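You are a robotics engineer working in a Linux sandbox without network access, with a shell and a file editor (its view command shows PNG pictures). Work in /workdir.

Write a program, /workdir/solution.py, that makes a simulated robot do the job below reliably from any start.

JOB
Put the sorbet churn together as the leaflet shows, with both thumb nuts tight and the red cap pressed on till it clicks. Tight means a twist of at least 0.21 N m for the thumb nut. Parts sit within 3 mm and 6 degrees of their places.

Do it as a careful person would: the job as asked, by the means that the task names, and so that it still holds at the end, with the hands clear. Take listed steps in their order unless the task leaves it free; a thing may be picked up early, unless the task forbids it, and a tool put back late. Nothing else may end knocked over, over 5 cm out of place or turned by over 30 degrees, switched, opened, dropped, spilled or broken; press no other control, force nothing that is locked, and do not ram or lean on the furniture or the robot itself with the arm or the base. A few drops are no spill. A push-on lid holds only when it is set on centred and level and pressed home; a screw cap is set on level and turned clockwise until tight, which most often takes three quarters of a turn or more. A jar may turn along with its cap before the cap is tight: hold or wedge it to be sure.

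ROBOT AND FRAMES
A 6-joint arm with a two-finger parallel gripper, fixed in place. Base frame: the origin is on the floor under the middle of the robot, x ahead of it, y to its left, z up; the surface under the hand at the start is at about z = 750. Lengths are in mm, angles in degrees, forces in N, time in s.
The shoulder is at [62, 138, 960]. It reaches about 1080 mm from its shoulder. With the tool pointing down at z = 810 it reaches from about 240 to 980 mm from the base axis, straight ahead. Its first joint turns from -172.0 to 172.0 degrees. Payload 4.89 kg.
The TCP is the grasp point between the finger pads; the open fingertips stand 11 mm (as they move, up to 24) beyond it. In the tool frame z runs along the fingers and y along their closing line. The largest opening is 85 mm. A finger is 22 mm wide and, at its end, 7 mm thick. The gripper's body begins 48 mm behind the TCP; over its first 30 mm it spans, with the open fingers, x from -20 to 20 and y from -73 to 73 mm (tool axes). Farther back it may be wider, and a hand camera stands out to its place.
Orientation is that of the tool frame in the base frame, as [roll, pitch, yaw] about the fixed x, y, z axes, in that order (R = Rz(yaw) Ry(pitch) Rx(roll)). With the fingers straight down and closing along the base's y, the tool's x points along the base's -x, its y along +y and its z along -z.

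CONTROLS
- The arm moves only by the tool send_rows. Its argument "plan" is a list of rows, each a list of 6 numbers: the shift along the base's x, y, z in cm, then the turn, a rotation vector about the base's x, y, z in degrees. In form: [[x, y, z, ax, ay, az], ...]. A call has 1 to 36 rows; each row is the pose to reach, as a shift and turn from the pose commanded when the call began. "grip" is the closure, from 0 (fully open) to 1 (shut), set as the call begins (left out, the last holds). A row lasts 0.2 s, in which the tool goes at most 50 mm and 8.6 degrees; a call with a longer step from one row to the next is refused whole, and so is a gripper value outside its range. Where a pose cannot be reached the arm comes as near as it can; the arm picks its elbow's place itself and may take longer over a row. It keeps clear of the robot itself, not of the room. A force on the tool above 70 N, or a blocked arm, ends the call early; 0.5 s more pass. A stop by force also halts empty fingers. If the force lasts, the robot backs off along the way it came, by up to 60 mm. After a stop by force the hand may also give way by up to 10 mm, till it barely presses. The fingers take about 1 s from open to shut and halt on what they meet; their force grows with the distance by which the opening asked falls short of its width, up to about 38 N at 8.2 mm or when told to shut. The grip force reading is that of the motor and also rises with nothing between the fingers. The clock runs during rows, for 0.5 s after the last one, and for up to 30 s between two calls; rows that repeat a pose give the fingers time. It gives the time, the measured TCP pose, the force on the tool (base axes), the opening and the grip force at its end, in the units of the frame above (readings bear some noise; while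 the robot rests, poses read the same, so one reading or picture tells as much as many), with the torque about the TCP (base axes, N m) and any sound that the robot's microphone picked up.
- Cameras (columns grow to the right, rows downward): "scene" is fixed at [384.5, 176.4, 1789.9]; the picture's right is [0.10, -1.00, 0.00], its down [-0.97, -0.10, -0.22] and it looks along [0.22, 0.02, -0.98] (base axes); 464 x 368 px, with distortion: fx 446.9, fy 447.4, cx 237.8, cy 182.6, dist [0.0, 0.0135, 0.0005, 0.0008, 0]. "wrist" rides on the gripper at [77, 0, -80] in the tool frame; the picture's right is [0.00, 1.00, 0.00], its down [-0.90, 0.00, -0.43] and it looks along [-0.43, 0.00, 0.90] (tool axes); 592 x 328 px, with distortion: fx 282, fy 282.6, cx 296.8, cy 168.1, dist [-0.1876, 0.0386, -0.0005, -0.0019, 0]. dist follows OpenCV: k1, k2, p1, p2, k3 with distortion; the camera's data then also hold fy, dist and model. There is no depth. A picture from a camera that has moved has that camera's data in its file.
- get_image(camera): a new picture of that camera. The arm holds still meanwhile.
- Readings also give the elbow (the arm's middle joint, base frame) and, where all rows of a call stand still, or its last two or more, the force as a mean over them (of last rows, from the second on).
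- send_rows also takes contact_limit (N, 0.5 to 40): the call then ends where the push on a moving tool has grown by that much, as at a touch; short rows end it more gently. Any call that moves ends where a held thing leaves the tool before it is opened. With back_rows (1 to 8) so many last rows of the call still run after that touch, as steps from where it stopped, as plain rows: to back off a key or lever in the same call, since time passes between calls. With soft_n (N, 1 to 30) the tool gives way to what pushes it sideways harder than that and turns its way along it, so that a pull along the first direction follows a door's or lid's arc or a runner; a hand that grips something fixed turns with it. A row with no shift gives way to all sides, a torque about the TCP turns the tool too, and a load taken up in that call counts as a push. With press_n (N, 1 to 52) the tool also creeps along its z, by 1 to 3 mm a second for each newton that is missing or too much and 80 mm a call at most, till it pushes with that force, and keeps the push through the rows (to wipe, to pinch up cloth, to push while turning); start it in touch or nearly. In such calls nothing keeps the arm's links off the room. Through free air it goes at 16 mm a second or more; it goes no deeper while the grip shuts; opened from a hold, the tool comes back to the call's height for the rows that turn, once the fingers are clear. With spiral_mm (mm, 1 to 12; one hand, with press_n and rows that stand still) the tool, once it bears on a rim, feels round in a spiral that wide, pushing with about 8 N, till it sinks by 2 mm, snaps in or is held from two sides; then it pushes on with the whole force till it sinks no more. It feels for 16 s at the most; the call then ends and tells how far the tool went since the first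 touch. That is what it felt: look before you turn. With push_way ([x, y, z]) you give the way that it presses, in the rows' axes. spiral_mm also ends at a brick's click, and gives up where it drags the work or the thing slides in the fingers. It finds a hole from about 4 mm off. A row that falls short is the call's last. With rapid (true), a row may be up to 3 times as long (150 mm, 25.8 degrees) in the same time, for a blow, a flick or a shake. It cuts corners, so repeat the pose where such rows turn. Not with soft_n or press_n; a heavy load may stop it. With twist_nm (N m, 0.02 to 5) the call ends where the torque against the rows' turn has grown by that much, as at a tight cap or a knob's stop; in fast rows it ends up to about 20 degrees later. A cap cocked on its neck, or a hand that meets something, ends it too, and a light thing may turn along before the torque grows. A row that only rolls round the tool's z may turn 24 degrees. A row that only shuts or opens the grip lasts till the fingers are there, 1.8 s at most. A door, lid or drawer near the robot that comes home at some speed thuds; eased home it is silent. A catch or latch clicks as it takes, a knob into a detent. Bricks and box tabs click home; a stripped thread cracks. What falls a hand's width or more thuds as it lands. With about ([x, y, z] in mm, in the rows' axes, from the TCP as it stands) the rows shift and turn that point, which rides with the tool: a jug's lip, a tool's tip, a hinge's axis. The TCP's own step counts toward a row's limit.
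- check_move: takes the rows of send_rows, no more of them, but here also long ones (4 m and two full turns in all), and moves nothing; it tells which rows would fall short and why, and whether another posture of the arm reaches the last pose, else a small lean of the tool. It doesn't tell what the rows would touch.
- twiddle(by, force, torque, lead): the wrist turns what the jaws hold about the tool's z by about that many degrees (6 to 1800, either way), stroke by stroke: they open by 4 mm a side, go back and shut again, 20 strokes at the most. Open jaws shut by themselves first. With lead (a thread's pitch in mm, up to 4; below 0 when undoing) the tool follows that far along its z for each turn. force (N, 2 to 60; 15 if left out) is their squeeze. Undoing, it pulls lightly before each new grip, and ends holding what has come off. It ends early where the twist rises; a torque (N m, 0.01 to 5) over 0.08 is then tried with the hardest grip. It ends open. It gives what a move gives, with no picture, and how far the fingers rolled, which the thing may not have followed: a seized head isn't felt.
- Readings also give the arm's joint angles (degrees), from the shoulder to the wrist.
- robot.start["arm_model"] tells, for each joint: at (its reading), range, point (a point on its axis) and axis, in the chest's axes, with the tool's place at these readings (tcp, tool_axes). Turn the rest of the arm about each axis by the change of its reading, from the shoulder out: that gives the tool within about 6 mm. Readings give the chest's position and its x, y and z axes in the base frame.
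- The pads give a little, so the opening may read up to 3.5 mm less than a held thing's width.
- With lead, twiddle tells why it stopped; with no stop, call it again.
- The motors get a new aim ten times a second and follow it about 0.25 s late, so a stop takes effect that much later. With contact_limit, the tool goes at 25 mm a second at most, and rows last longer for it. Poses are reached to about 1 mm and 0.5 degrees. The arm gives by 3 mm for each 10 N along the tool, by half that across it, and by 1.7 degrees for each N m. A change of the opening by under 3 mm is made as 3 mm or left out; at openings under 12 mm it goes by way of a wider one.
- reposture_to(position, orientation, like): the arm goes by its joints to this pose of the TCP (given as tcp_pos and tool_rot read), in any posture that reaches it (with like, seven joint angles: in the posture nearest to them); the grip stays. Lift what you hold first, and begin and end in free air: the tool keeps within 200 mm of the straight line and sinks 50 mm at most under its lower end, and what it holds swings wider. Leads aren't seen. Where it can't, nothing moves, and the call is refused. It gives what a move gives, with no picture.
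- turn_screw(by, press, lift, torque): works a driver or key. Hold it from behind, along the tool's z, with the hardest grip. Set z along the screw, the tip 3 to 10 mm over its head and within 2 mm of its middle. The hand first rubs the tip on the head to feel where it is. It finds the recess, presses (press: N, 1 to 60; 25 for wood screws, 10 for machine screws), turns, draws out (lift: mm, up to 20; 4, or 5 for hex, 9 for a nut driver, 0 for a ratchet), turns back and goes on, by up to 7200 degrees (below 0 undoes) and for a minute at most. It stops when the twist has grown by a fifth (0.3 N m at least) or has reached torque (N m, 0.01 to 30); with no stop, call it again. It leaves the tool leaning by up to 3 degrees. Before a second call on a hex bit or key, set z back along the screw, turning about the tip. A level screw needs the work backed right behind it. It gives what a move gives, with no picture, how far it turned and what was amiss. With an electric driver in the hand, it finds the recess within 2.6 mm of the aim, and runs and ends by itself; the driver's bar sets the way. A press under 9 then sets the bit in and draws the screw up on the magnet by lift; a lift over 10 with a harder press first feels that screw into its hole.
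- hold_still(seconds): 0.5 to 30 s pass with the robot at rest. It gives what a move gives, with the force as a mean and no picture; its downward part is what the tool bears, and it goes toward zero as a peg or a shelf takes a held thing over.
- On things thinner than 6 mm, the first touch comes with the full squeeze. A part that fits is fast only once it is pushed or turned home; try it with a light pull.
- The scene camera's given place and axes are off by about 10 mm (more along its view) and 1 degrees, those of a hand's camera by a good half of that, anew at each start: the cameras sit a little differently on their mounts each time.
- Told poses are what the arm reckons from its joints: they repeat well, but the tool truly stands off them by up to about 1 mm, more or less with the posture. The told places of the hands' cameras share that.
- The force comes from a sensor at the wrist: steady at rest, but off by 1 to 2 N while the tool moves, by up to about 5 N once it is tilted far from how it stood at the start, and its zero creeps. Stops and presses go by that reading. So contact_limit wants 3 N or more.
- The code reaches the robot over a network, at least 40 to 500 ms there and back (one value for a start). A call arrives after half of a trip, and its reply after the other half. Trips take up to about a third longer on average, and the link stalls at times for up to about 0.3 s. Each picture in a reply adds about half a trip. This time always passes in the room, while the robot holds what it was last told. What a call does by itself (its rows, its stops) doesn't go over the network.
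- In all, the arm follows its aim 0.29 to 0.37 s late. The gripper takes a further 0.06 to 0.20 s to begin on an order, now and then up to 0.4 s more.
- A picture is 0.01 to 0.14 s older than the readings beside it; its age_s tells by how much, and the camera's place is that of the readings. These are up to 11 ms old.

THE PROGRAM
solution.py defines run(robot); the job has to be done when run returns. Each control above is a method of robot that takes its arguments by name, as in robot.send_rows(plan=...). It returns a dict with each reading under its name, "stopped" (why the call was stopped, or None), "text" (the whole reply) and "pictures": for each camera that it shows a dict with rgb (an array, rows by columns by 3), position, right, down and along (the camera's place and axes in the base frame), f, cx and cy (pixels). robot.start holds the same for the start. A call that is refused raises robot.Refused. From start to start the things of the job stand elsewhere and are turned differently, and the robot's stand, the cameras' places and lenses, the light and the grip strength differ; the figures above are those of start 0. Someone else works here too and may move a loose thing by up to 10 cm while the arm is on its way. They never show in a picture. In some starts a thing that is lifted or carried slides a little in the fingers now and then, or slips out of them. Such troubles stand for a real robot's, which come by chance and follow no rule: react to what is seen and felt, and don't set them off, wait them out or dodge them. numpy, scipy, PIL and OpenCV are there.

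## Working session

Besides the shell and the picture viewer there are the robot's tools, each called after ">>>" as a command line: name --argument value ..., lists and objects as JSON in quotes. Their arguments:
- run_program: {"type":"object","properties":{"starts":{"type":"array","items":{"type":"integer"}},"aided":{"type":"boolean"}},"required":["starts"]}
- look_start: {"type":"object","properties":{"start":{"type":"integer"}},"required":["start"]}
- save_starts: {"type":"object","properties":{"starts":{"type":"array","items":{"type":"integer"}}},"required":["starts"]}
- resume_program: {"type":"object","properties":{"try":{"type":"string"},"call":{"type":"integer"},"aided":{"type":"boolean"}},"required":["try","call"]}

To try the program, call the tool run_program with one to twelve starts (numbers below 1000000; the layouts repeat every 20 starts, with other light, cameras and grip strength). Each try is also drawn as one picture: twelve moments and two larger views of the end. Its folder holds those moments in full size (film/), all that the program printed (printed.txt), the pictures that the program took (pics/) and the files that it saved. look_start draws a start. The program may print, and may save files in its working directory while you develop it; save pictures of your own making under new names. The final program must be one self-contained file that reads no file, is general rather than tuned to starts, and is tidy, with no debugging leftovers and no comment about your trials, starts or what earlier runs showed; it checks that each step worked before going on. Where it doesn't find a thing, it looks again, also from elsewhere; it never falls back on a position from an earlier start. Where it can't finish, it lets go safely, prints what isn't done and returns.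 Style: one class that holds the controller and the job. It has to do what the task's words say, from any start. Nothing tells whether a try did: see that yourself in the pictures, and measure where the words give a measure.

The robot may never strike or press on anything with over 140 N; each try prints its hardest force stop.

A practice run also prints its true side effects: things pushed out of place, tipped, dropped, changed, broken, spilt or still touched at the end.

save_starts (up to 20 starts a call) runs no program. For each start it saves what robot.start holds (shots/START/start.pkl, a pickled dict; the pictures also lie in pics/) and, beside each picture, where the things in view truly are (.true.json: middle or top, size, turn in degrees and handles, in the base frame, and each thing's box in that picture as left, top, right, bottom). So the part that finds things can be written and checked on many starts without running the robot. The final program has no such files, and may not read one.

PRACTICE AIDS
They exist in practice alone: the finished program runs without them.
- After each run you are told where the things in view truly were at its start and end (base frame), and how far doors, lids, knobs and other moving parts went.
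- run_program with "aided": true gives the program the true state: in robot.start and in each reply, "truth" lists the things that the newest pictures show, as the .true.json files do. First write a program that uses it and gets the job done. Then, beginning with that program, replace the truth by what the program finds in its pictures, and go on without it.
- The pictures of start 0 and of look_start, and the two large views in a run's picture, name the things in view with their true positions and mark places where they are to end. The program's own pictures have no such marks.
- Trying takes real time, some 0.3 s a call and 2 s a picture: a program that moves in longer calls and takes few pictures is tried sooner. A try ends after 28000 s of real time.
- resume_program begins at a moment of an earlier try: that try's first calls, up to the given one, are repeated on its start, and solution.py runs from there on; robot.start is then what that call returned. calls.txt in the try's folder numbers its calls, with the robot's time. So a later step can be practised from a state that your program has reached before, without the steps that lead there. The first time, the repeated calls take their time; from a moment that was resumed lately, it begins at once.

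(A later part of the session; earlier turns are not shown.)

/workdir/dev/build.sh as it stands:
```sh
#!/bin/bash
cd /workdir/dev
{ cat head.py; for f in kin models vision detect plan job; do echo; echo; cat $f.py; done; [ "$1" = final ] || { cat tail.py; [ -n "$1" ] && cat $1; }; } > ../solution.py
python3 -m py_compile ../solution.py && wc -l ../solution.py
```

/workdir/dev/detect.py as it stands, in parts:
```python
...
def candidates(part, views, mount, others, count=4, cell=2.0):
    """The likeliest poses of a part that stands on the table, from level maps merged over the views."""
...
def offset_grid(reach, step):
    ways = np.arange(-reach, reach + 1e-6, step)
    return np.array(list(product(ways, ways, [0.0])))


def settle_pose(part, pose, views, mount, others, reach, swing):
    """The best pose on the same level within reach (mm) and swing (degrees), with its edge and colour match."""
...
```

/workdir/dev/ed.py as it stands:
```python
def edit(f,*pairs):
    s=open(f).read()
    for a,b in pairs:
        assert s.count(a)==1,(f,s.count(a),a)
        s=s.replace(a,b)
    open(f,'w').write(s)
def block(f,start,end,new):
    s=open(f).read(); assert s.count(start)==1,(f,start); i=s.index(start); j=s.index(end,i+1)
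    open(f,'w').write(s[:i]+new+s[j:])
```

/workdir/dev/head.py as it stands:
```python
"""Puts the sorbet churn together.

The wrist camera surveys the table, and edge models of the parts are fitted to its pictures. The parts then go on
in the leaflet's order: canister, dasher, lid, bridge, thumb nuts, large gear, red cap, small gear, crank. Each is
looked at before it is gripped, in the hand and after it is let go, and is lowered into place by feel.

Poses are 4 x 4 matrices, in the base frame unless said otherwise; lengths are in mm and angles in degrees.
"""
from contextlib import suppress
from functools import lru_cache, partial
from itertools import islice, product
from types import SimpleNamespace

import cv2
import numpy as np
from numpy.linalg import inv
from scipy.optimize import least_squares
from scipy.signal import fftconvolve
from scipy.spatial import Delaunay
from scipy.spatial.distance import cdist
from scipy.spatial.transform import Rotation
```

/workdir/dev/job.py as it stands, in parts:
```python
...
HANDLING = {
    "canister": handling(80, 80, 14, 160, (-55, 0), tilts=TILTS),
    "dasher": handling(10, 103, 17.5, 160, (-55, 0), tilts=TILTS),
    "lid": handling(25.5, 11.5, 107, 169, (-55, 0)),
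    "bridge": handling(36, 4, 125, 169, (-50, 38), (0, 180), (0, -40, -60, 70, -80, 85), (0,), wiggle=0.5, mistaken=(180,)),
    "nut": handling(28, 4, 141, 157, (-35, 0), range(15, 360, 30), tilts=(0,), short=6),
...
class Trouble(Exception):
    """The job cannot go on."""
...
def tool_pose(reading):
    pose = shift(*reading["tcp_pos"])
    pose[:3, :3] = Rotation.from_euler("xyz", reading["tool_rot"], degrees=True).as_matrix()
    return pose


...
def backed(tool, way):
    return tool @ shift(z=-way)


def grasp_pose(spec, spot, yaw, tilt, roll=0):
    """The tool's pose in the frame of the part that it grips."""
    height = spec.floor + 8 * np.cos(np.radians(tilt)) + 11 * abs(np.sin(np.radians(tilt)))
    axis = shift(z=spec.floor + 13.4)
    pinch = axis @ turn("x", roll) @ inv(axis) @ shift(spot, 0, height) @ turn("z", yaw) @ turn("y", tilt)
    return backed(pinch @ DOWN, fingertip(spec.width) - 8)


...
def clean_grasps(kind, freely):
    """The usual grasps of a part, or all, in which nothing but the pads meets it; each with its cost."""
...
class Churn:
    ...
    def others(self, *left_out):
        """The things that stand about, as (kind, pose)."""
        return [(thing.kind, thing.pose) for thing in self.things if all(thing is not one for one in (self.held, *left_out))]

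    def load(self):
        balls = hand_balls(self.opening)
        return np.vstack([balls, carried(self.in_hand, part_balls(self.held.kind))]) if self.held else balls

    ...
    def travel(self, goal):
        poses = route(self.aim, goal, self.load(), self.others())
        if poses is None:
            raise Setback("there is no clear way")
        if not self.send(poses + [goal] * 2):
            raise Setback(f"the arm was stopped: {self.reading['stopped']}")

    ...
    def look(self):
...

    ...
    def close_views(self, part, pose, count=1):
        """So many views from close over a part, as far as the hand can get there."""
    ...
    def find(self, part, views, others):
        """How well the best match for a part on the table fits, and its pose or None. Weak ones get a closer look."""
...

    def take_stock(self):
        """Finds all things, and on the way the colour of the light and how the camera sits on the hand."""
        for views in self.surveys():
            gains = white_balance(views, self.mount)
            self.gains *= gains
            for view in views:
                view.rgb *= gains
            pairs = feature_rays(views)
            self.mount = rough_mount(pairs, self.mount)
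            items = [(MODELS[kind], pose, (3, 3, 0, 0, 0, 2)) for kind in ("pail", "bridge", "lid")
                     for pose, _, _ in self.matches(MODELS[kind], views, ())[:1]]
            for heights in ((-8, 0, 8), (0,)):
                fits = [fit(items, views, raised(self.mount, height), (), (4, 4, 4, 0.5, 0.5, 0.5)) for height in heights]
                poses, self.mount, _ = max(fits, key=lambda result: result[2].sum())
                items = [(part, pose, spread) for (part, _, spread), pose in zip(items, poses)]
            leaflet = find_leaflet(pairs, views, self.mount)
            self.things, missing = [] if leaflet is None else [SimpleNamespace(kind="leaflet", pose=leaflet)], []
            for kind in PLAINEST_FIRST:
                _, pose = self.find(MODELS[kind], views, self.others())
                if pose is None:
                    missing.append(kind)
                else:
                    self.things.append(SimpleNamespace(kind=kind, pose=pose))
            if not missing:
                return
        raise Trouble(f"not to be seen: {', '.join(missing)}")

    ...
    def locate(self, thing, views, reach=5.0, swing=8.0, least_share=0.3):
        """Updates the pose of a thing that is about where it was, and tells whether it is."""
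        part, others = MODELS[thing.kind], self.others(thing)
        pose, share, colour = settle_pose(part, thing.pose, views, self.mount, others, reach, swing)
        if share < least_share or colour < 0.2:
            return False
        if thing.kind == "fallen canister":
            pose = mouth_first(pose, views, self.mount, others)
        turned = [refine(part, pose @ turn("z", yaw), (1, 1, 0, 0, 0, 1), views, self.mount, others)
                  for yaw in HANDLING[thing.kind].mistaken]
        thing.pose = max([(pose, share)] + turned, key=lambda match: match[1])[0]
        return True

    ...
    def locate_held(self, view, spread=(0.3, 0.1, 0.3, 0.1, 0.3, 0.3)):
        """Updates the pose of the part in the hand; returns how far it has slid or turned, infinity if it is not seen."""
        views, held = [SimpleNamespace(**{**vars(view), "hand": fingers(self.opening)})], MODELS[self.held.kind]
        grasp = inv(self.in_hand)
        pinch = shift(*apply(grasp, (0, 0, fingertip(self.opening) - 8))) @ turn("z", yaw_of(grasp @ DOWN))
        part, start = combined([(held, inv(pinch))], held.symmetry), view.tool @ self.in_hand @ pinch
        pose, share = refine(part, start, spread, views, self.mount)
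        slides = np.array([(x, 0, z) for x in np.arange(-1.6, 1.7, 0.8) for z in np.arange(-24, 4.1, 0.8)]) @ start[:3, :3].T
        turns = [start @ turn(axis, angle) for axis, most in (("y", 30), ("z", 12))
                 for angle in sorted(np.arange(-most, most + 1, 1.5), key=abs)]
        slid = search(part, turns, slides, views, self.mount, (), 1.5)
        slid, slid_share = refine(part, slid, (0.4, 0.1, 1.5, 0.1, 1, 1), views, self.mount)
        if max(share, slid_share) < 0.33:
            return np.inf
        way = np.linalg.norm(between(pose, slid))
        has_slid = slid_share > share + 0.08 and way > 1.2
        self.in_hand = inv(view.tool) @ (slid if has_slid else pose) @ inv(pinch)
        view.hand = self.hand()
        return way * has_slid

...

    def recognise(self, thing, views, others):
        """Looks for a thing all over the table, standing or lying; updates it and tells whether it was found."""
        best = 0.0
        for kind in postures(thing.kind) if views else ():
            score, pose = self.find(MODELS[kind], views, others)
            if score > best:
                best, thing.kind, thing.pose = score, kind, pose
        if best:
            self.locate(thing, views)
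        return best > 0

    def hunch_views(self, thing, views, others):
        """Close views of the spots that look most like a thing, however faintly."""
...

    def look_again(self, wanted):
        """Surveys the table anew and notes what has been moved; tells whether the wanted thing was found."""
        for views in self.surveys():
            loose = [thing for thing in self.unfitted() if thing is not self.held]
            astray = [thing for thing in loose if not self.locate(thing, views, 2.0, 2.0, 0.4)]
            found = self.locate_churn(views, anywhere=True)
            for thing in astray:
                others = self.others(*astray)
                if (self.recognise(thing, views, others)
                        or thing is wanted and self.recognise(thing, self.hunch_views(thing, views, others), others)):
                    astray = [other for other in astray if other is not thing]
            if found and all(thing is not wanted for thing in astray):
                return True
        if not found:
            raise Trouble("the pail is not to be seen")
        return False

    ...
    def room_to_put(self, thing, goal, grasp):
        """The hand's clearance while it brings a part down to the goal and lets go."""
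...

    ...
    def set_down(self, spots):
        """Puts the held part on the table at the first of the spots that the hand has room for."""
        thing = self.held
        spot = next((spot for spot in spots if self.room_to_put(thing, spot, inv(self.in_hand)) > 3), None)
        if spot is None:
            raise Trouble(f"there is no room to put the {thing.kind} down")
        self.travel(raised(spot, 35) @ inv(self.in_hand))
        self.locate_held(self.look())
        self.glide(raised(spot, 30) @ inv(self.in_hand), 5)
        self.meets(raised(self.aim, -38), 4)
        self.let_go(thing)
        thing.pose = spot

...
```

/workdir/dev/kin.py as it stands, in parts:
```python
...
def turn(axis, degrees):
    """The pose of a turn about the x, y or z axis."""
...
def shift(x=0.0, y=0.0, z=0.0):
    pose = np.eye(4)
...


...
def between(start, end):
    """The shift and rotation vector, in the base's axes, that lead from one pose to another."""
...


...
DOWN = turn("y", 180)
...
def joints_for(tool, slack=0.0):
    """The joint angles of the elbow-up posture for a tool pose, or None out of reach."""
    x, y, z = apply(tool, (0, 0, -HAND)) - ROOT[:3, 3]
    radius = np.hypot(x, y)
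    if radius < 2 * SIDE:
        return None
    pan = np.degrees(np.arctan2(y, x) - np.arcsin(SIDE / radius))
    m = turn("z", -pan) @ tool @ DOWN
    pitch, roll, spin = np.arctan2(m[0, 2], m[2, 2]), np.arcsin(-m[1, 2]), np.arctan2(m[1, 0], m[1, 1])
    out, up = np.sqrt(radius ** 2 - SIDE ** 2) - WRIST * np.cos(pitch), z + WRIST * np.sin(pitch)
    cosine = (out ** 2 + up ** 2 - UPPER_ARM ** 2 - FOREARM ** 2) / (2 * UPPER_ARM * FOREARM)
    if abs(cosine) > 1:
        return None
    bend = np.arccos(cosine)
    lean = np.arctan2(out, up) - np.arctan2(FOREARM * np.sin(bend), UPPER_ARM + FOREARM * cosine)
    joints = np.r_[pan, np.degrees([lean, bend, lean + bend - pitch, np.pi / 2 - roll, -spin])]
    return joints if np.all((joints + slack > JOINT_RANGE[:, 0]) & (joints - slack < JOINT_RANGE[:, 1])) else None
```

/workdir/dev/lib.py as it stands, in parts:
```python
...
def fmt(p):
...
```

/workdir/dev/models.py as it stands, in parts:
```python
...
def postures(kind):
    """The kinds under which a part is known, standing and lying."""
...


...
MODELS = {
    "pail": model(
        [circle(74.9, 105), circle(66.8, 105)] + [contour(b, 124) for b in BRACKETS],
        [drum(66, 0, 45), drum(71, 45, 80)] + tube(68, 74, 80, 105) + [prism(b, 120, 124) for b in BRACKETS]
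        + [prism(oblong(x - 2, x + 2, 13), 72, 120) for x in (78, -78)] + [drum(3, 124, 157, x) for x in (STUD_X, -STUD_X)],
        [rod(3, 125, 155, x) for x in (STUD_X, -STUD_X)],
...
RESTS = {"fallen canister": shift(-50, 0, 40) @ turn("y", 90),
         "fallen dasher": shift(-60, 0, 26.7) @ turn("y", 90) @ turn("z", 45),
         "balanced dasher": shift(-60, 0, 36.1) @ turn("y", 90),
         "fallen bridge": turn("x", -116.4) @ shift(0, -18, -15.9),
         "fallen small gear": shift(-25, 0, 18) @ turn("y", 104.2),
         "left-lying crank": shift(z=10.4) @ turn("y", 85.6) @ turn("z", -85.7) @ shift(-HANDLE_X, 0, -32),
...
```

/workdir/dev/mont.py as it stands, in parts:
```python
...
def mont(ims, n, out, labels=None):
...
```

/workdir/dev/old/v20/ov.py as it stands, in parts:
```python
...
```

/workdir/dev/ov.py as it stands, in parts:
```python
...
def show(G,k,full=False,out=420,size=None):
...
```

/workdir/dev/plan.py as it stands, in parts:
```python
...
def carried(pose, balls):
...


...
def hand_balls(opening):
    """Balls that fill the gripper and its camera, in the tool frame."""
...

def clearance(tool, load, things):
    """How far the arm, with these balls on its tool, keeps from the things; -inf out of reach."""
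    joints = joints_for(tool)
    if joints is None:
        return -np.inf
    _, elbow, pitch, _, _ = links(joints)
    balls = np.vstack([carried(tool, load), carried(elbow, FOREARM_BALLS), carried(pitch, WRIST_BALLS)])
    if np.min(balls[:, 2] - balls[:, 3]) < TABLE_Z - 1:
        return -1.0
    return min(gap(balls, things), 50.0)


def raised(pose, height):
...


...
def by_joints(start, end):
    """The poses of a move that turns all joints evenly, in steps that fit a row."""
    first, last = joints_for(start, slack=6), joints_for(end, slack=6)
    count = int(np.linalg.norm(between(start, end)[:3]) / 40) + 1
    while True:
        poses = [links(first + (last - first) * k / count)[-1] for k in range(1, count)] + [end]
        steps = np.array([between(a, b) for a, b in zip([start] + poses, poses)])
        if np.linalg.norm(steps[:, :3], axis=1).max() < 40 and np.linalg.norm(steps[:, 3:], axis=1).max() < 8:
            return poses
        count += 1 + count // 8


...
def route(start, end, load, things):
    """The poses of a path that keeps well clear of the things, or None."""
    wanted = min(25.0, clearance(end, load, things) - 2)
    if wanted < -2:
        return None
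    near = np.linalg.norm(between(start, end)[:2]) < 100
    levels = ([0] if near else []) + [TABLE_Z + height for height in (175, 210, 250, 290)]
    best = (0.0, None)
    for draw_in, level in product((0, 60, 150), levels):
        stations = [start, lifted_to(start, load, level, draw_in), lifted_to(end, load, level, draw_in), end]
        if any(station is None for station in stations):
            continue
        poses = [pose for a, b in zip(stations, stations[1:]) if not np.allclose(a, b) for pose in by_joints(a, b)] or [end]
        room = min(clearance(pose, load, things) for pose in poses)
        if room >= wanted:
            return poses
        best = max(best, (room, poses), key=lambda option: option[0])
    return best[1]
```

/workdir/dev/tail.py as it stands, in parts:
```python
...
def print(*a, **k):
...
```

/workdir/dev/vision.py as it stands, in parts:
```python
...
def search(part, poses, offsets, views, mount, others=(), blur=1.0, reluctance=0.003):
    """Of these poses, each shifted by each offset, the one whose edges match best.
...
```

```bash
cd /workdir/dev; cat > e96.py <<'E'
from ed import *
block('job.py','    def recognise(self, thing, views, others):','    def look_again(self, wanted):',
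'''    def recognise(self, thing, find, views, others):
        """Looks for a thing all over the table, standing or lying; updates it and tells whether it was found."""
        best = 0.0
        for kind in postures(thing.kind):
            score, pose = find(MODELS[kind], views, others)
            if score > best:
                best, thing.kind, thing.pose = score, kind, pose
        if best:
            self.locate(thing, views)
        return best > 0

''')
edit('job.py',('''                others = self.others(*astray)
                if (self.recognise(thing, views, others)
                        or thing is wanted and self.recognise(thing, self.hunch_views(thing, views, others), others)):
''','''                finders = (self.find, self.find_faint) if thing is wanted else (self.find,)
                if any(self.recognise(thing, find, views, self.others(*astray)) for find in finders):
'''),
('''    def take_stock(self):''','''    def find_faint(self, part, views, others):
        """The same for a part that hardly stands out: the likeliest spot is searched all round, in close views."""
        for spot in candidates(part, views, self.mount, others, 1):
            close = self.close_views(part, spot, 3) or views
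            turns = [spot @ turn("z", yaw) for yaw in range(0, max(part.symmetry, 1), 5)]
            pose = search(part, turns, offset_grid(28, 2.0), close, self.mount, others, 1.5, 0)
            pose, share, colour = settle_pose(part, pose, close, self.mount, others, 3.0, 6.0)
            if share > 0.28 and colour > 0.3:
                return share * colour, pose
        return 0.0, None

    def take_stock(self):'''),
('''        if share < least_share or colour < 0.2:
            return False
        if thing.kind == "fallen canister":''','''        if share < least_share * (0.7 if thing.kind == "fallen small gear" else 1) or colour < 0.2:
            return False
        if thing.kind == "fallen canister":'''))
E
python3 e96.py; cat > t57.py <<'E'
from lib import *
for name,views,m,o,true in pickle.load(open('t54.pkl','rb'))[1:5]:
    out=name
    for k in ('fallen small gear','small gear'):
        part=MODELS[k]; t=time.time(); spot=shift(14,-15)@true@turn('z',77)
        p=search(part,[spot@turn('z',y) for y in range(0,part.symmetry,5)],offset_grid(28,2.),views[:18],m,o,1.5,0); q,s,c=settle_pose(part,p,views,m,o,3,6); e=between(true,q)
        out+=f' {k[0]}({np.hypot(*e[:2]):.0f}mm {e[5]:.0f}deg {s:.2f} {c:.2f} {time.time()-t:.0f}s)'
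    print(out)
E
python3 t57.py; ./build.sh x8.py
```

```text
206 far18 f(6mm 114deg 0.17 0.90 20s) s(35mm 102deg 0.10 0.96 5s)
206 close f(0mm -0deg 0.39 0.87 8s) s(26mm 86deg 0.10 0.87 2s)
032_start88 far f(33mm -143deg 0.21 0.75 11s) s(44mm 148deg 0.12 0.72 3s)
032_start88 near f(31mm -153deg 0.23 0.70 4s) s(54mm 106deg 0.14 0.50 1s)
1656 ../solution.py
```

>>> resume_program --try "043_start206" --call 369

```text
start 206: the program ran to its end; ended at 1406 s after 34 calls; force stops 0; side effects: none; picture: runs/046_start206/film.png
truly, at the start (base frame, mm): churn pail middle [703.0, 380.0, 828.0], turned -91.0 degrees; churn canister middle [747.0, 568.0, 800.0], turned -105.0 degrees; churn dasher middle [723.0, 687.0, 825.0], turned 81.0 degrees; canister lid middle [633.0, 578.0, 762.0], turned 91.0 degrees; gear bridge middle [574.0, 294.0, 773.0], turned -96.0 degrees; large gear middle [567.0, 79.0, 760.0], turned -64.0 degrees; small gear middle [837.0, 470.0, 778.0], turned 97.0 degrees; churn crank middle [738.0, 73.0, 772.0], turned -5.0 degrees; thumb nut middle [834.0, 115.0, 758.0], turned -43.0 degrees; thumb nut middle [646.0, 106.0, 758.0], turned 121.0 degrees
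truly, at the end (base frame, mm): churn pail middle [703.0, 380.0, 828.0], turned -90.0 degrees; churn canister middle [703.0, 381.0, 814.0], turned -121.0 degrees; canister lid middle [703.0, 381.0, 869.0], turned 76.0 degrees; gear bridge middle [702.0, 380.0, 898.0], turned -90.0 degrees; large gear middle [703.0, 381.0, 901.0], turned -1.0 degrees; small gear middle [900.0, 550.0, 762.0], turned -75.0 degrees; churn crank middle [738.0, 73.0, 772.0], turned -5.0 degrees; thumb nut middle [703.0, 468.0, 899.0], turned -12.0 degrees; thumb nut middle [702.0, 292.0, 899.0], turned 162.0 degrees; shaft cap middle [703.0, 381.0, 918.0], turned 21.0 degrees
Not done: the fallen small gear cannot be gripped where it stands. Not fitted: crank, small gear.
```

```bash
cd /workdir/dev; cat > t58.py <<'E'
from lib import *
S=pickle.load(open('t54.pkl','rb')); name,views,m,o,true=S[2]
k='fallen small gear'; spec=HANDLING[k]; hand=hand_balls(spec.opening)
for g,c in clean_grasps(k,True):
    t=true@g; j=joints_for(t); 
    if t[0,2]>0.3: print(fmt(g)[[0,2,3,4,5]],None if j is None else j.round(),[round(clearance(backed(t,w),hand,o),1) for w in (0,20,40,60)])
print(len(clean_grasps(k,True)), sorted({round(np.degrees(np.arcsin(g[0,2]))) for g,c in clean_grasps(k,True)}))
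part=MODELS[k]; rng=np.random.default_rng(0)
for blur,step in ((1.5,2.),(3,2.),(0.7,1.)):
  out=f'{blur} {step}'
  for name,views,m,o,true in [S[2],S[4],S[6]]:
    for _ in range(2):
        spot=shift(*rng.uniform(-16,16,2))@true@turn('z',rng.uniform(0,360))
        p=search(part,[spot@turn('z',y) for y in range(0,360,5)],offset_grid(24,step),views[:3],m,o,blur,0); q,s,c=settle_pose(part,p,views,m,o,3,6); e=between(true,q)
        out+=f' ({np.hypot(*e[:2]):.0f} {e[5]:.0f} {s:.2f})'
  print(out)
E
time python3 t58.py
```

```text
[  0.84  28.25 180.    25.   180.  ] [ 24.  79.  25. 128.  85. -10.] [np.float64(-14.7), np.float64(2.3), np.float64(13.6), np.float64(26.8)]
[ -0.47  28.09 180.    30.   180.  ] [ 24.  75.  34. 139.  85. -10.] [np.float64(-29.9), np.float64(-22.9), np.float64(-10.8), np.float64(5.3)]
[ -1.71  27.73 180.    35.   180.  ] [ 24.  74.  40. 148.  84.  -9.] [np.float64(-45.5), np.float64(-48.0), np.float64(-32.9), np.float64(-16.5)]
[  0.84  28.25 180.   -25.    -0.  ] None [-inf, -inf, -inf, -inf]
[ -0.47  28.09 180.   -30.    -0.  ] None [-inf, -inf, -inf, -inf]
[ -1.71  27.73 180.   -35.    -0.  ] None [-inf, -inf, -inf, -inf]
38 [-45, -40, -35, -30, -25, -15, 0, 15, 25, 30, 35]
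1.5 2.0 (0 -0 0.39) (0 -0 0.40) (35 -161 0.18) (39 -163 0.22) (31 -151 0.27) (26 -81 0.17)
3 2.0 (13 89 0.10) (13 93 0.09) (31 -152 0.23) (32 -163 0.26) (31 -152 0.28) (31 -155 0.27)
0.7 1.0 (0 0 0.38) (0 0 0.38) (31 -153 0.23) (31 -152 0.23) (27 -83 0.12) (27 -86 0.18)
real	1m48.423s
user	1m35.724s
sys	0m18.525s
```

```bash
cd /workdir/dev; cat > e97.py <<'E'
from ed import *
block('job.py','    def find_faint(','    def take_stock(self):','')
edit('job.py',('''                finders = (self.find, self.find_faint) if thing is wanted else (self.find,)
                if any(self.recognise(thing, find, views, self.others(*astray)) for find in finders):
''','''                if self.recognise(thing, views, self.others(*astray)):
'''),('def recognise(self, thing, find, views, others):','def recognise(self, thing, views, others):'),
('score, pose = find(MODELS[kind], views, others)','score, pose = self.find(MODELS[kind], views, others)'))
E
python3 e97.py; cat > t59.py <<'E'
from lib import *
S=pickle.load(open('t54.pkl','rb')); name,views,m,o,true=S[2]
k='fallen small gear'; spec=HANDLING[k]; hand=hand_balls(spec.opening)
for tilt in (10,15,20,25,30):
  out=f'{tilt}:'
  for roll in (-35,-20,0,20,35):
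    g=grasp_pose(spec,8,0,-tilt,roll); t=true@g; j=joints_for(t,slack=15); op=carried(g,hand)
    out+=f'  r{roll} elbow {None if j is None else round(j[2])} room {min(clearance(backed(t,w),hand,o) for w in (0,20,40,60)):.0f} floor {np.min(op[:,2]-op[:,3]):.1f} |'
  print(out)
E
python3 t59.py
```

```text
10:  r-35 elbow None room -inf floor -7.5 |  r-20 elbow None room -inf floor -3.8 |  r0 elbow None room -inf floor 2.5 |  r20 elbow None room -inf floor -3.8 |  r35 elbow None room -inf floor -7.5 |
15:  r-35 elbow None room -inf floor -7.3 |  r-20 elbow None room -inf floor -3.6 |  r0 elbow None room -inf floor 2.8 |  r20 elbow None room -inf floor -3.6 |  r35 elbow None room -inf floor -7.3 |
20:  r-35 elbow None room -inf floor -7.1 |  r-20 elbow None room -inf floor -3.4 |  r0 elbow 5 room -inf floor 3.0 |  r20 elbow None room -inf floor -3.4 |  r35 elbow None room -inf floor -7.1 |
25:  r-35 elbow 15 room -inf floor -7.0 |  r-20 elbow 22 room -32 floor -3.3 |  r0 elbow 25 room -15 floor 3.1 |  r20 elbow 22 room -3 floor -3.3 |  r35 elbow 15 room -inf floor -7.0 |
30:  r-35 elbow 26 room -65 floor -6.9 |  r-20 elbow 31 room -51 floor -3.2 |  r0 elbow 34 room -30 floor 3.2 |  r20 elbow 32 room -26 floor -3.2 |  r35 elbow 28 room -6 floor -6.9 |
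```

```bash
cd /workdir/runs; ls -d *_start88; for d in *_start88; do echo $d $(head -1 $d/calls.txt) / $(grep -c . $d/calls.txt) / $(cat $d/printed.txt | tr '\n' ' ' | cut -c1-160); done; d=$(ls -d *_start88 | head -1); grep -n "left the tool\|^>>" $d/log.txt | cut -c1-60; tail -1 $d/calls.txt
```

```text
031_start88
032_start88
033_start88
031_start88 1 3.5 s send_rows / 420 / Trying again: the small gear has slipped out of the fingers. Not done: the small gear is not to be seen. Not fitted: crank, small gear.
032_start88 1 3.5 s send_rows / 639 / Trying again: the fingers missed the fallen small gear. Trying again: the fingers missed the fallen small gear. Trying again: the fingers missed the fallen smal
033_start88 1 3.5 s send_rows / 504 / The churn is put together.
684:#352 t957.2 3r[0.4,-0.2,-0.2,-0.1,0.1,0.1]  p=803.3,401.
685:>> Trying again: the small gear has slipped out of the f
782:>> Not done: the small gear is not to be seen. Not fitte
420 1165.1 s send_rows
```

```bash
cd /workdir/dev; python3 mkres.py 031 352 "small gear"; ./build.sh x7.py
```

```text
1644 ../solution.pyTraceback (most recent call last):
  File "/workdir/dev/mkres.py", line 6, in <module>
    area=np.vstack([apply(p,MODELS[k].solids[0].corners)[:,:2] for k,p in truth(int(run.split('start')[1]))+[o for o in F['others'] if o[0]=='leaflet']])
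                                                                                    ~~~~~~~~~~~~~~~~~~^^^
IndexError: list index out of range
```

>>> resume_program --try "031_start88" --call 352

```text
start 88: the program ran to its end; ended at 1055 s after 26 calls; force stops 0; side effects: none; picture: runs/047_start88/film.png
truly, at the start (base frame, mm): churn pail middle [804.0, 375.0, 828.0], turned -84.0 degrees; churn canister middle [898.0, 554.0, 800.0], turned -120.0 degrees; churn dasher middle [771.0, 666.0, 825.0], turned -80.0 degrees; canister lid middle [637.0, 606.0, 762.0], turned -96.0 degrees; gear bridge middle [613.0, 315.0, 773.0], turned 100.0 degrees; large gear middle [810.0, 187.0, 760.0], turned -83.0 degrees; small gear middle [711.0, 136.0, 778.0], turned -15.0 degrees; churn crank middle [592.0, 111.0, 772.0], turned -96.0 degrees; thumb nut middle [679.0, 484.0, 758.0], turned 62.0 degrees; thumb nut middle [844.0, 10.0, 758.0], turned 37.0 degrees; shaft cap middle [880.0, 233.0, 757.0], turned 12.0 degrees
truly, at the end (base frame, mm): churn pail middle [803.0, 375.0, 828.0], turned -84.0 degrees; churn canister middle [803.0, 376.0, 814.0], turned -42.0 degrees; canister lid middle [803.0, 376.0, 869.0], turned -105.0 degrees; gear bridge middle [803.0, 376.0, 898.0], turned 96.0 degrees; large gear middle [803.0, 377.0, 901.0], turned 5.0 degrees; small gear middle [734.0, 472.0, 762.0], turned -85.0 degrees; churn crank middle [592.0, 111.0, 772.0], turned -96.0 degrees; thumb nut middle [794.0, 463.0, 899.0], turned 115.0 degrees; thumb nut middle [813.0, 288.0, 899.0], turned 57.0 degrees; shaft cap middle [803.0, 377.0, 918.0], turned -163.0 degrees; leaflet middle [1021.0, 210.0, 883.0], turned -90.0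 degrees
Not done: 'Churn' object has no attribute 'is_built'. Not fitted: crank.
```

```bash
cd /workdir/dev; python3 mkres.py 031_start88 352 "small gear" && ./build.sh x7.py
```

```text
1644 ../solution.py
```

>>> resume_program --try "031_start88" --call 352

```text
start 88: the program ran to its end; ended at 1092 s after 49 calls; force stops 0; side effects: none; picture: runs/048_start88/film.png
truly, at the start (base frame, mm): churn pail middle [804.0, 375.0, 828.0], turned -84.0 degrees; churn canister middle [898.0, 554.0, 800.0], turned -120.0 degrees; churn dasher middle [771.0, 666.0, 825.0], turned -80.0 degrees; canister lid middle [637.0, 606.0, 762.0], turned -96.0 degrees; gear bridge middle [613.0, 315.0, 773.0], turned 100.0 degrees; large gear middle [810.0, 187.0, 760.0], turned -83.0 degrees; small gear middle [711.0, 136.0, 778.0], turned -15.0 degrees; churn crank middle [592.0, 111.0, 772.0], turned -96.0 degrees; thumb nut middle [679.0, 484.0, 758.0], turned 62.0 degrees; thumb nut middle [844.0, 10.0, 758.0], turned 37.0 degrees; shaft cap middle [880.0, 233.0, 757.0], turned 12.0 degrees
truly, at the end (base frame, mm): churn pail middle [803.0, 375.0, 828.0], turned -84.0 degrees; churn canister middle [803.0, 376.0, 814.0], turned -42.0 degrees; canister lid middle [803.0, 376.0, 869.0], turned -105.0 degrees; gear bridge middle [803.0, 376.0, 898.0], turned 96.0 degrees; large gear middle [803.0, 377.0, 901.0], turned 5.0 degrees; small gear middle [674.0, 448.0, 762.0], turned -113.0 degrees; churn crank middle [592.0, 111.0, 772.0], turned -96.0 degrees; thumb nut middle [813.0, 288.0, 899.0], turned 57.0 degrees; shaft cap middle [803.0, 377.0, 918.0], turned -163.0 degrees; leaflet middle [1021.0, 210.0, 883.0], turned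 -90.0 degrees
Not done: unsupported operand type(s) for -: 'float' and 'NoneType'. Not fitted: crank, small gear.
```

```bash
cd /workdir/runs/048_start88; grep -v "^view" log.txt | grep -v " crank \| whole" | sed 's/joints allow.*//' | cut -c1-170 | awk '!/^#/ || NR>28' | tail -42
```

```text
fit7 small gear v[23] 736.7 498.4 750.0 0.0 0.0 9.3 d=-0.0,-0.6,0.0,0.0,0.0,-0.3 s=0.14
== close_views
fit8 small gear v[26] 408.0 -279.8 750.0 0.0 0.0 0.8 d=0.4,0.0,0.0,0.0,0.0,-0.2 s=0.05
fit9 fallen small gear v[16, 18, 20] 746.5 450.9 750.0 0.0 0.0 125.7 d=3.5,-1.1,0.0,0.0,0.0,-4.2 s=0.23
fit10 fallen small gear v[16, 18, 20] 763.7 456.4 750.0 0.0 0.0 120.1 d=-2.3,-3.6,0.0,0.0,0.0,7.1 s=0.20
fit11 fallen small gear v[16, 18, 20] 409.5 -272.3 750.0 0.0 0.0 92.1 d=0.5,0.7,0.0,0.0,0.0,1.7 s=0.14
fit12 fallen small gear v[16, 18, 20] 733.7 475.0 750.0 0.0 0.0 -83.7 d=-0.3,0.0,0.0,0.0,0.0,-0.5 s=0.41
fit13 fallen small gear v[16, 18, 20] 733.6 475.0 750.0 0.0 0.0 -83.9 d=-0.1,0.0,0.0,0.0,0.0,-0.3 s=0.41
== fit_part fallen small gear bridge
== stand_up fallen small gear
== pick fallen small gear
== pick fallen small gear
#27 t1050.5 2r[0.0,0.0,0.0,0.0,0.0,0.0] {'grip': 0.62} p=407.6,-279.9,885.6 r=179.9,0.1,145.4 F=-1.0,0.5,0.7 T=-0.11,-0.14,0.02 w=32.3 mean force: [-0.92, 0.58, 0.82] | 
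#28 t1051.6 2r[0.0,0.0,0.0,0.0,0.0,0.0]  p=407.6,-279.9,885.6 r=179.9,0.1,145.4 F=-1.0,0.6,0.7 T=-0.12,-0.14,0.02 w=32.3 mean force: [-0.93, 0.57, 0.82] | 
#29 t1056.8 20r[260.2,231.1,159.4,-4.2,15.4,64.0]  p=667.8,-48.8,1045.2 r=-175.1,-14.4,-150.9 F=0.1,0.6,1.0 T=-0.07,-0.01,0.03 w=32.3 
#30 t1061.4 20r[47.9,542.7,-150.8,-12.5,11.6,64.5]  p=715.7,493.9,894.6 r=180.0,-30.2,-84.2 F=2.2,0.0,2.2 T=0.18,0.27,-0.21 w=32.3 
#31 t1062.9 4r[14.7,11.4,-64.3,-0.0,-0.0,-0.0]  p=730.3,505.4,829.9 r=-179.9,-30.2,-84.2 F=1.0,-0.2,1.8 T=0.14,0.13,-0.12 w=32.3 mean force: [1.54, 0.18, 1.64] | 
fit14 fallen small gear v[32] 734.3 474.1 750.0 0.0 0.0 -85.2 d=-0.4,0.1,0.0,0.0,0.0,1.0 s=0.45
fit15 fallen small gear v[32] 734.2 474.1 750.0 0.0 0.0 -85.1 d=-0.0,-0.0,0.0,0.0,0.0,0.1 s=0.45
#33 t1064.7 3r[1.9,-8.4,-13.0,0.0,-0.0,-1.2]  p=732.5,497.4,817.1 r=-180.0,-30.2,-85.2 F=1.7,0.1,2.3 T=0.16,0.24,-0.16 w=32.3 mean force: [2.0, 0.19, 2.2] | 
fit16 fallen small gear v[34] 734.3 473.4 750.0 0.0 0.0 -85.1 d=0.1,-0.7,0.0,0.0,0.0,-0.0 s=0.53
fit17 fallen small gear v[32, 34] 734.4 473.5 750.0 0.0 0.0 -85.2 d=0.0,0.0,0.0,0.0,0.0,-0.1 s=0.48
#35 t1066.2 2r[0.2,-0.6,0.0,-0.0,0.0,-0.1]  p=732.7,496.2,817.1 r=-179.9,-30.2,-85.2 F=1.9,-0.1,2.5 T=0.20,0.26,-0.18 w=32.3 
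#36 t1070.1 16r[1.9,-22.4,-39.0,0.0,0.0,0.0] {'contact_limit': 6} p=734.5,473.8,778.3 r=-179.9,-30.2,-85.2 F=1.4,0.0,2.8 T=0.22,0.18,-0.15 w=32.3 
#37 t1071.8 2r[0.0,0.0,0.0,0.0,0.0,0.0] {'grip': 0.9} p=734.5,473.8,778.4 r=-179.9,-30.1,-85.2 F=1.0,-0.1,2.8 T=0.22,0.18,-0.14 w=20.1 mean force: [1.08, 0.07, 2.71] | 
#38 t1072.8 2r[0.0,0.0,0.0,0.0,0.0,0.0]  p=734.5,473.8,778.4 r=-179.9,-30.1,-85.2 F=0.7,0.1,2.8 T=0.20,0.14,-0.11 w=20.1 mean force: [1.04, 0.01, 2.73] | 
#40 t1075.0 6r[0.0,0.0,20.0,0.0,0.0,0.0]  p=734.4,474.4,797.9 r=-179.9,-30.2,-85.2 F=2.0,0.7,1.1 T=0.05,0.26,-0.19 w=20.1 
== set_down
#41 t1078.5 10r[-59.2,-23.5,15.3,-0.1,-0.1,-28.2]  p=674.7,450.0,813.4 r=-179.7,-30.2,-113.6 F=1.9,0.7,0.1 T=-0.03,0.22,-0.13 w=20.1 mean force: [2.14, 1.13, 0.9] | 
SLID 9.9 fallen small gear -2.1 -0.0 6.6 -0.1 8.4 0.1
#43 t1081.0 8r[0.5,1.0,-11.6,-7.7,3.4,-0.1]  p=676.0,451.1,801.4 r=179.9,-38.4,-113.4 F=2.8,1.1,1.2 T=0.05,0.26,-0.25 w=20.1 
#44 t1085.8 20r[0.0,0.0,-23.8,0.0,0.0,0.0] {'contact_limit': 4} p=675.4,451.7,781.1 r=180.0,-38.3,-113.4 F=2.9,1.2,2.4 T=0.09,0.26,-0.25 w=20.1 
== let_go fallen small gear
#45 t1087.0 2r[0.0,0.0,0.0,0.0,0.0,0.0] {'grip': 0.62} p=675.4,451.7,781.0 r=180.0,-38.3,-113.4 F=2.7,0.9,2.2 T=0.09,0.27,-0.25 w=32.6 mean force: [2.79, 0.97, 2.21] | 
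#46 t1088.1 2r[0.0,0.0,0.0,0.0,0.0,0.0]  p=675.4,451.7,781.1 r=180.0,-38.3,-113.4 F=2.5,0.8,2.5 T=0.12,0.23,-0.23 w=32.6 mean force: [2.74, 0.93, 2.15] | 
#47 t1089.8 9r[11.1,25.7,35.2,0.0,0.0,0.0]  p=679.7,462.5,798.5 r=180.0,-38.2,-113.4 F=2.7,1.4,1.7 T=-0.01,0.25,-0.21 w=32.6 out of reach, approached as far as the arm ca
== pick fallen small gear
#48 t1090.8 2r[0.0,0.0,0.0,0.0,0.0,0.0] {'grip': 0.62} p=679.7,462.4,798.5 r=180.0,-38.2,-113.4 F=2.7,1.6,1.7 T=-0.03,0.26,-0.21 w=32.6 mean force: [2.7, 1.45, 1.71] | 
#49 t1091.9 2r[0.0,0.0,0.0,0.0,0.0,0.0]  p=679.7,462.4,798.5 r=180.0,-38.2,-113.4 F=2.7,1.5,1.7 T=-0.02,0.27,-0.23 w=32.6 mean force: [2.68, 1.47, 1.71] | 
>> Not done: unsupported operand type(s) for -: 'float' and 'NoneType'. Not fitted: crank, small gear.
== leave
RSS 251 cpu 51
```

```bash
cd /workdir/runs; grep -A3 "^view 42 " 048_start88/log.txt | cut -c1-120; grep "^#47" 048_start88/log.txt | cut -c100-420; grep -A12 "== set_down" 033_start88/log.txt | grep "^fit\|SLID" | cut -c1-120; cd ../dev; python3 - <<'E'
from ov import *
G=load('048'); print([t[3]['joint angles'] for t in G['texts'] if t[0] in (41,46,47)])
for n in (41,46,47):
    r=[t[3] for t in G['texts'] if t[0]==n][0]; print(joints_for(tool_pose(r),slack=60))
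ks=[k for k,F in enumerate(G['fits']) if F['views']==[42]]
mont([show(G,k,out=330) for k in ks],2,'/workdir/pics/a.png')
E
```

```text
view 42 cam-in-tool 76.5 0.7 -79.5 -25.5 -0.1 90.0
fit20 whole v[42] 671.4 442.3 798.8 0.0 0.1 66.5 d=0.0,0.1,0.0,0.0,-0.0,0.0 s=0.54
fit21 whole v[42] 671.4 442.3 804.1 0.0 -8.4 66.6 d=-0.3,-0.6,1.2,-0.5,0.2,0.1 s=0.64
SLID 9.9 fallen small gear -2.1 -0.0 6.6 -0.1 8.4 0.1
T=-0.01,0.25,-0.21 w=32.6 out of reach, approached as far as the arm can: row 5 (row 5: joint 3 at its end (1 is at the shoulder); short by 7.0 mm and 0.0 degrees) | joints allow a turn about the tool's z of: [200.0, -140.0]
fit19 whole v[38] 671.8 443.2 799.3 -0.1 0.1 65.9 d=0.0,-0.1,0.0,-0.0,0.0,0.2 s=0.47
fit20 whole v[38] 671.7 443.2 800.3 -0.1 0.0 67.3 d=-0.0,-0.1,-0.5,0.0,-0.0,0.1 s=0.63
SLID 1.8 fallen small gear 0.1 -0.2 1.1 -0.0 0.1 1.6
fit27 whole v[60] 697.3 475.6 810.6 0.2 0.0 -25.9 d=-0.0,0.0,0.2,0.0,0.0,0.0 s=0.48
fit28 whole v[60] 695.8 476.3 810.7 0.2 4.1 -25.8 d=-0.0,0.0,0.2,-0.2,-0.3,0.1 s=0.54
[[31.4, 64.5, 0.0, 36.9, 76.1, 107.0, -31.2], [32.5, 75.9, 0.0, 19.5, 62.3, 110.3, -27.9], [32.9, 83.0, 0.0, 2.4, 52.2, 110.1, -27.6]]
[ 31.44816472  64.50889988  36.88929039  76.05747103 107.00538168 -31.18283145]
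[ 32.52772817  75.88900137  19.64114377  62.3383626  110.31760914 -27.95846152]
[ 32.95040958  83.04185601   2.26602968  52.08039153 110.03948632 -27.6142033 ]
```

View /workdir/pics/a.png

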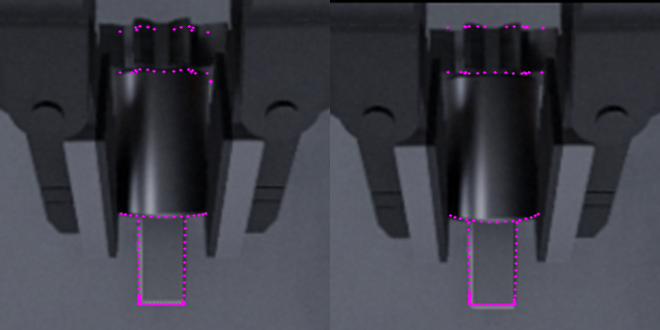

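```bash
cd /workdir/dev; cat > e98.py <<'E'
from ed import *
edit('kin.py',('''    """The joint angles of the elbow-up posture for a tool pose, or None out of reach."""''',
'''    """The joint angles of the elbow-up posture for a tool pose, or None out of reach; slack widens their ranges."""'''),
('''    if abs(cosine) > 1:
        return None
    bend = np.arccos(cosine)
''','''    if abs(cosine) > 1.1:
        return None
    bend = np.arccos(np.clip(cosine, -1, 1))
'''))
edit('plan.py',('def clearance(tool, load, things):','def clearance(tool, load, things, slack=0.0):'),
('    joints = joints_for(tool)\n','    joints = joints_for(tool, slack)\n'),
('joints_for(start, slack=6), joints_for(end, slack=6)','joints_for(start, slack=20), joints_for(end, slack=20)'),
('room = min(clearance(pose, load, things) for pose in poses)','room = min(clearance(pose, load, things, slack=20) for pose in poses)'))
edit('job.py',('has_slid = slid_share > share + 0.08 and way > 1.2','has_slid = slid_share > share + (0.2 if self.held.kind in RESTS else 0.08) and way > 1.2'),
('''        spot = next((spot for spot in spots if self.room_to_put(thing, spot, inv(self.in_hand)) > 3), None)
        if spot is None:
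            raise Trouble(f"there is no room to put the {thing.kind} down")
        self.travel(raised(spot, 35) @ inv(self.in_hand))
        self.locate_held(self.look())
''','''        for spot in spots:
            if self.room_to_put(thing, spot, inv(self.in_hand)) > 3:
                self.travel(raised(spot, 35) @ inv(self.in_hand))
                self.locate_held(self.look())
                if self.room_to_put(thing, spot, inv(self.in_hand)) > 0:
                    break
        else:
            raise Trouble(f"there is no room to put the {thing.kind} down")
'''))
E
python3 e98.py; ./build.sh x7.py; python3 - <<'E'
from lib import *
s=tool_pose(dict(tcp_pos=[679.7,462.5,798.5],tool_rot=[180,-38.2,-113.4]))
for d in (0,3):
    a=shift(d,d)@s; r=route(a,shift(500,100,1050)@DOWN,hand_balls(32),[]); print(joints_for(a,20).round(),len(r),max(np.linalg.norm(between(p,q)[:3]) for p,q in zip([a]+r,r)))
E
```

```text
1647 ../solution.py
[ 33.  83.   2.  52. 110. -28.] 18 39.550549900069726
[ 33.  84.   0.  51. 110. -28.] 18 39.72583655452478
```

>>> resume_program --try "031_start88" --call 352

```text
start 88: the program ran to its end; ended at 1283 s after 168 calls; force stops 0; side effects: none; picture: runs/049_start88/film.png
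truly, at the start (base frame, mm): churn pail middle [804.0, 375.0, 828.0], turned -84.0 degrees; churn canister middle [898.0, 554.0, 800.0], turned -120.0 degrees; churn dasher middle [771.0, 666.0, 825.0], turned -80.0 degrees; canister lid middle [637.0, 606.0, 762.0], turned -96.0 degrees; gear bridge middle [613.0, 315.0, 773.0], turned 100.0 degrees; large gear middle [810.0, 187.0, 760.0], turned -83.0 degrees; small gear middle [711.0, 136.0, 778.0], turned -15.0 degrees; churn crank middle [592.0, 111.0, 772.0], turned -96.0 degrees; thumb nut middle [679.0, 484.0, 758.0], turned 62.0 degrees; thumb nut middle [844.0, 10.0, 758.0], turned 37.0 degrees; shaft cap middle [880.0, 233.0, 757.0], turned 12.0 degrees
truly, at the end (base frame, mm): churn pail middle [803.0, 375.0, 828.0], turned -84.0 degrees; churn canister middle [803.0, 376.0, 814.0], turned -42.0 degrees; canister lid middle [804.0, 376.0, 869.0], turned -105.0 degrees; gear bridge middle [803.0, 376.0, 898.0], turned 96.0 degrees; large gear middle [803.0, 377.0, 901.0], turned 6.0 degrees; small gear middle [799.0, 421.0, 919.0], turned 96.0 degrees; churn crank middle [796.0, 448.0, 949.0], turned 96.0 degrees; thumb nut middle [794.0, 463.0, 899.0], turned 115.0 degrees; thumb nut middle [813.0, 288.0, 899.0], turned 57.0 degrees; shaft cap middle [803.0, 376.0, 918.0], turned -163.0 degrees; leaflet middle [1021.0, 210.0, 883.0], turned -90.0 degrees
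The churn is put together.
```

```bash
cd /workdir/dev; ./build.sh final; python3 unused.py; awk 'length>125' ../solution.py | wc -l; md5sum ../solution.py; cp ../solution.py old/final_v25.py; mkdir -p old/v25; cp head.py kin.py models.py vision.py detect.py plan.py job.py old/v25/
```

```text
1565 ../solution.py
method __init__
def run
0
cc9efbcb1728e984f972c9cf3362da1d  ../solution.py
```

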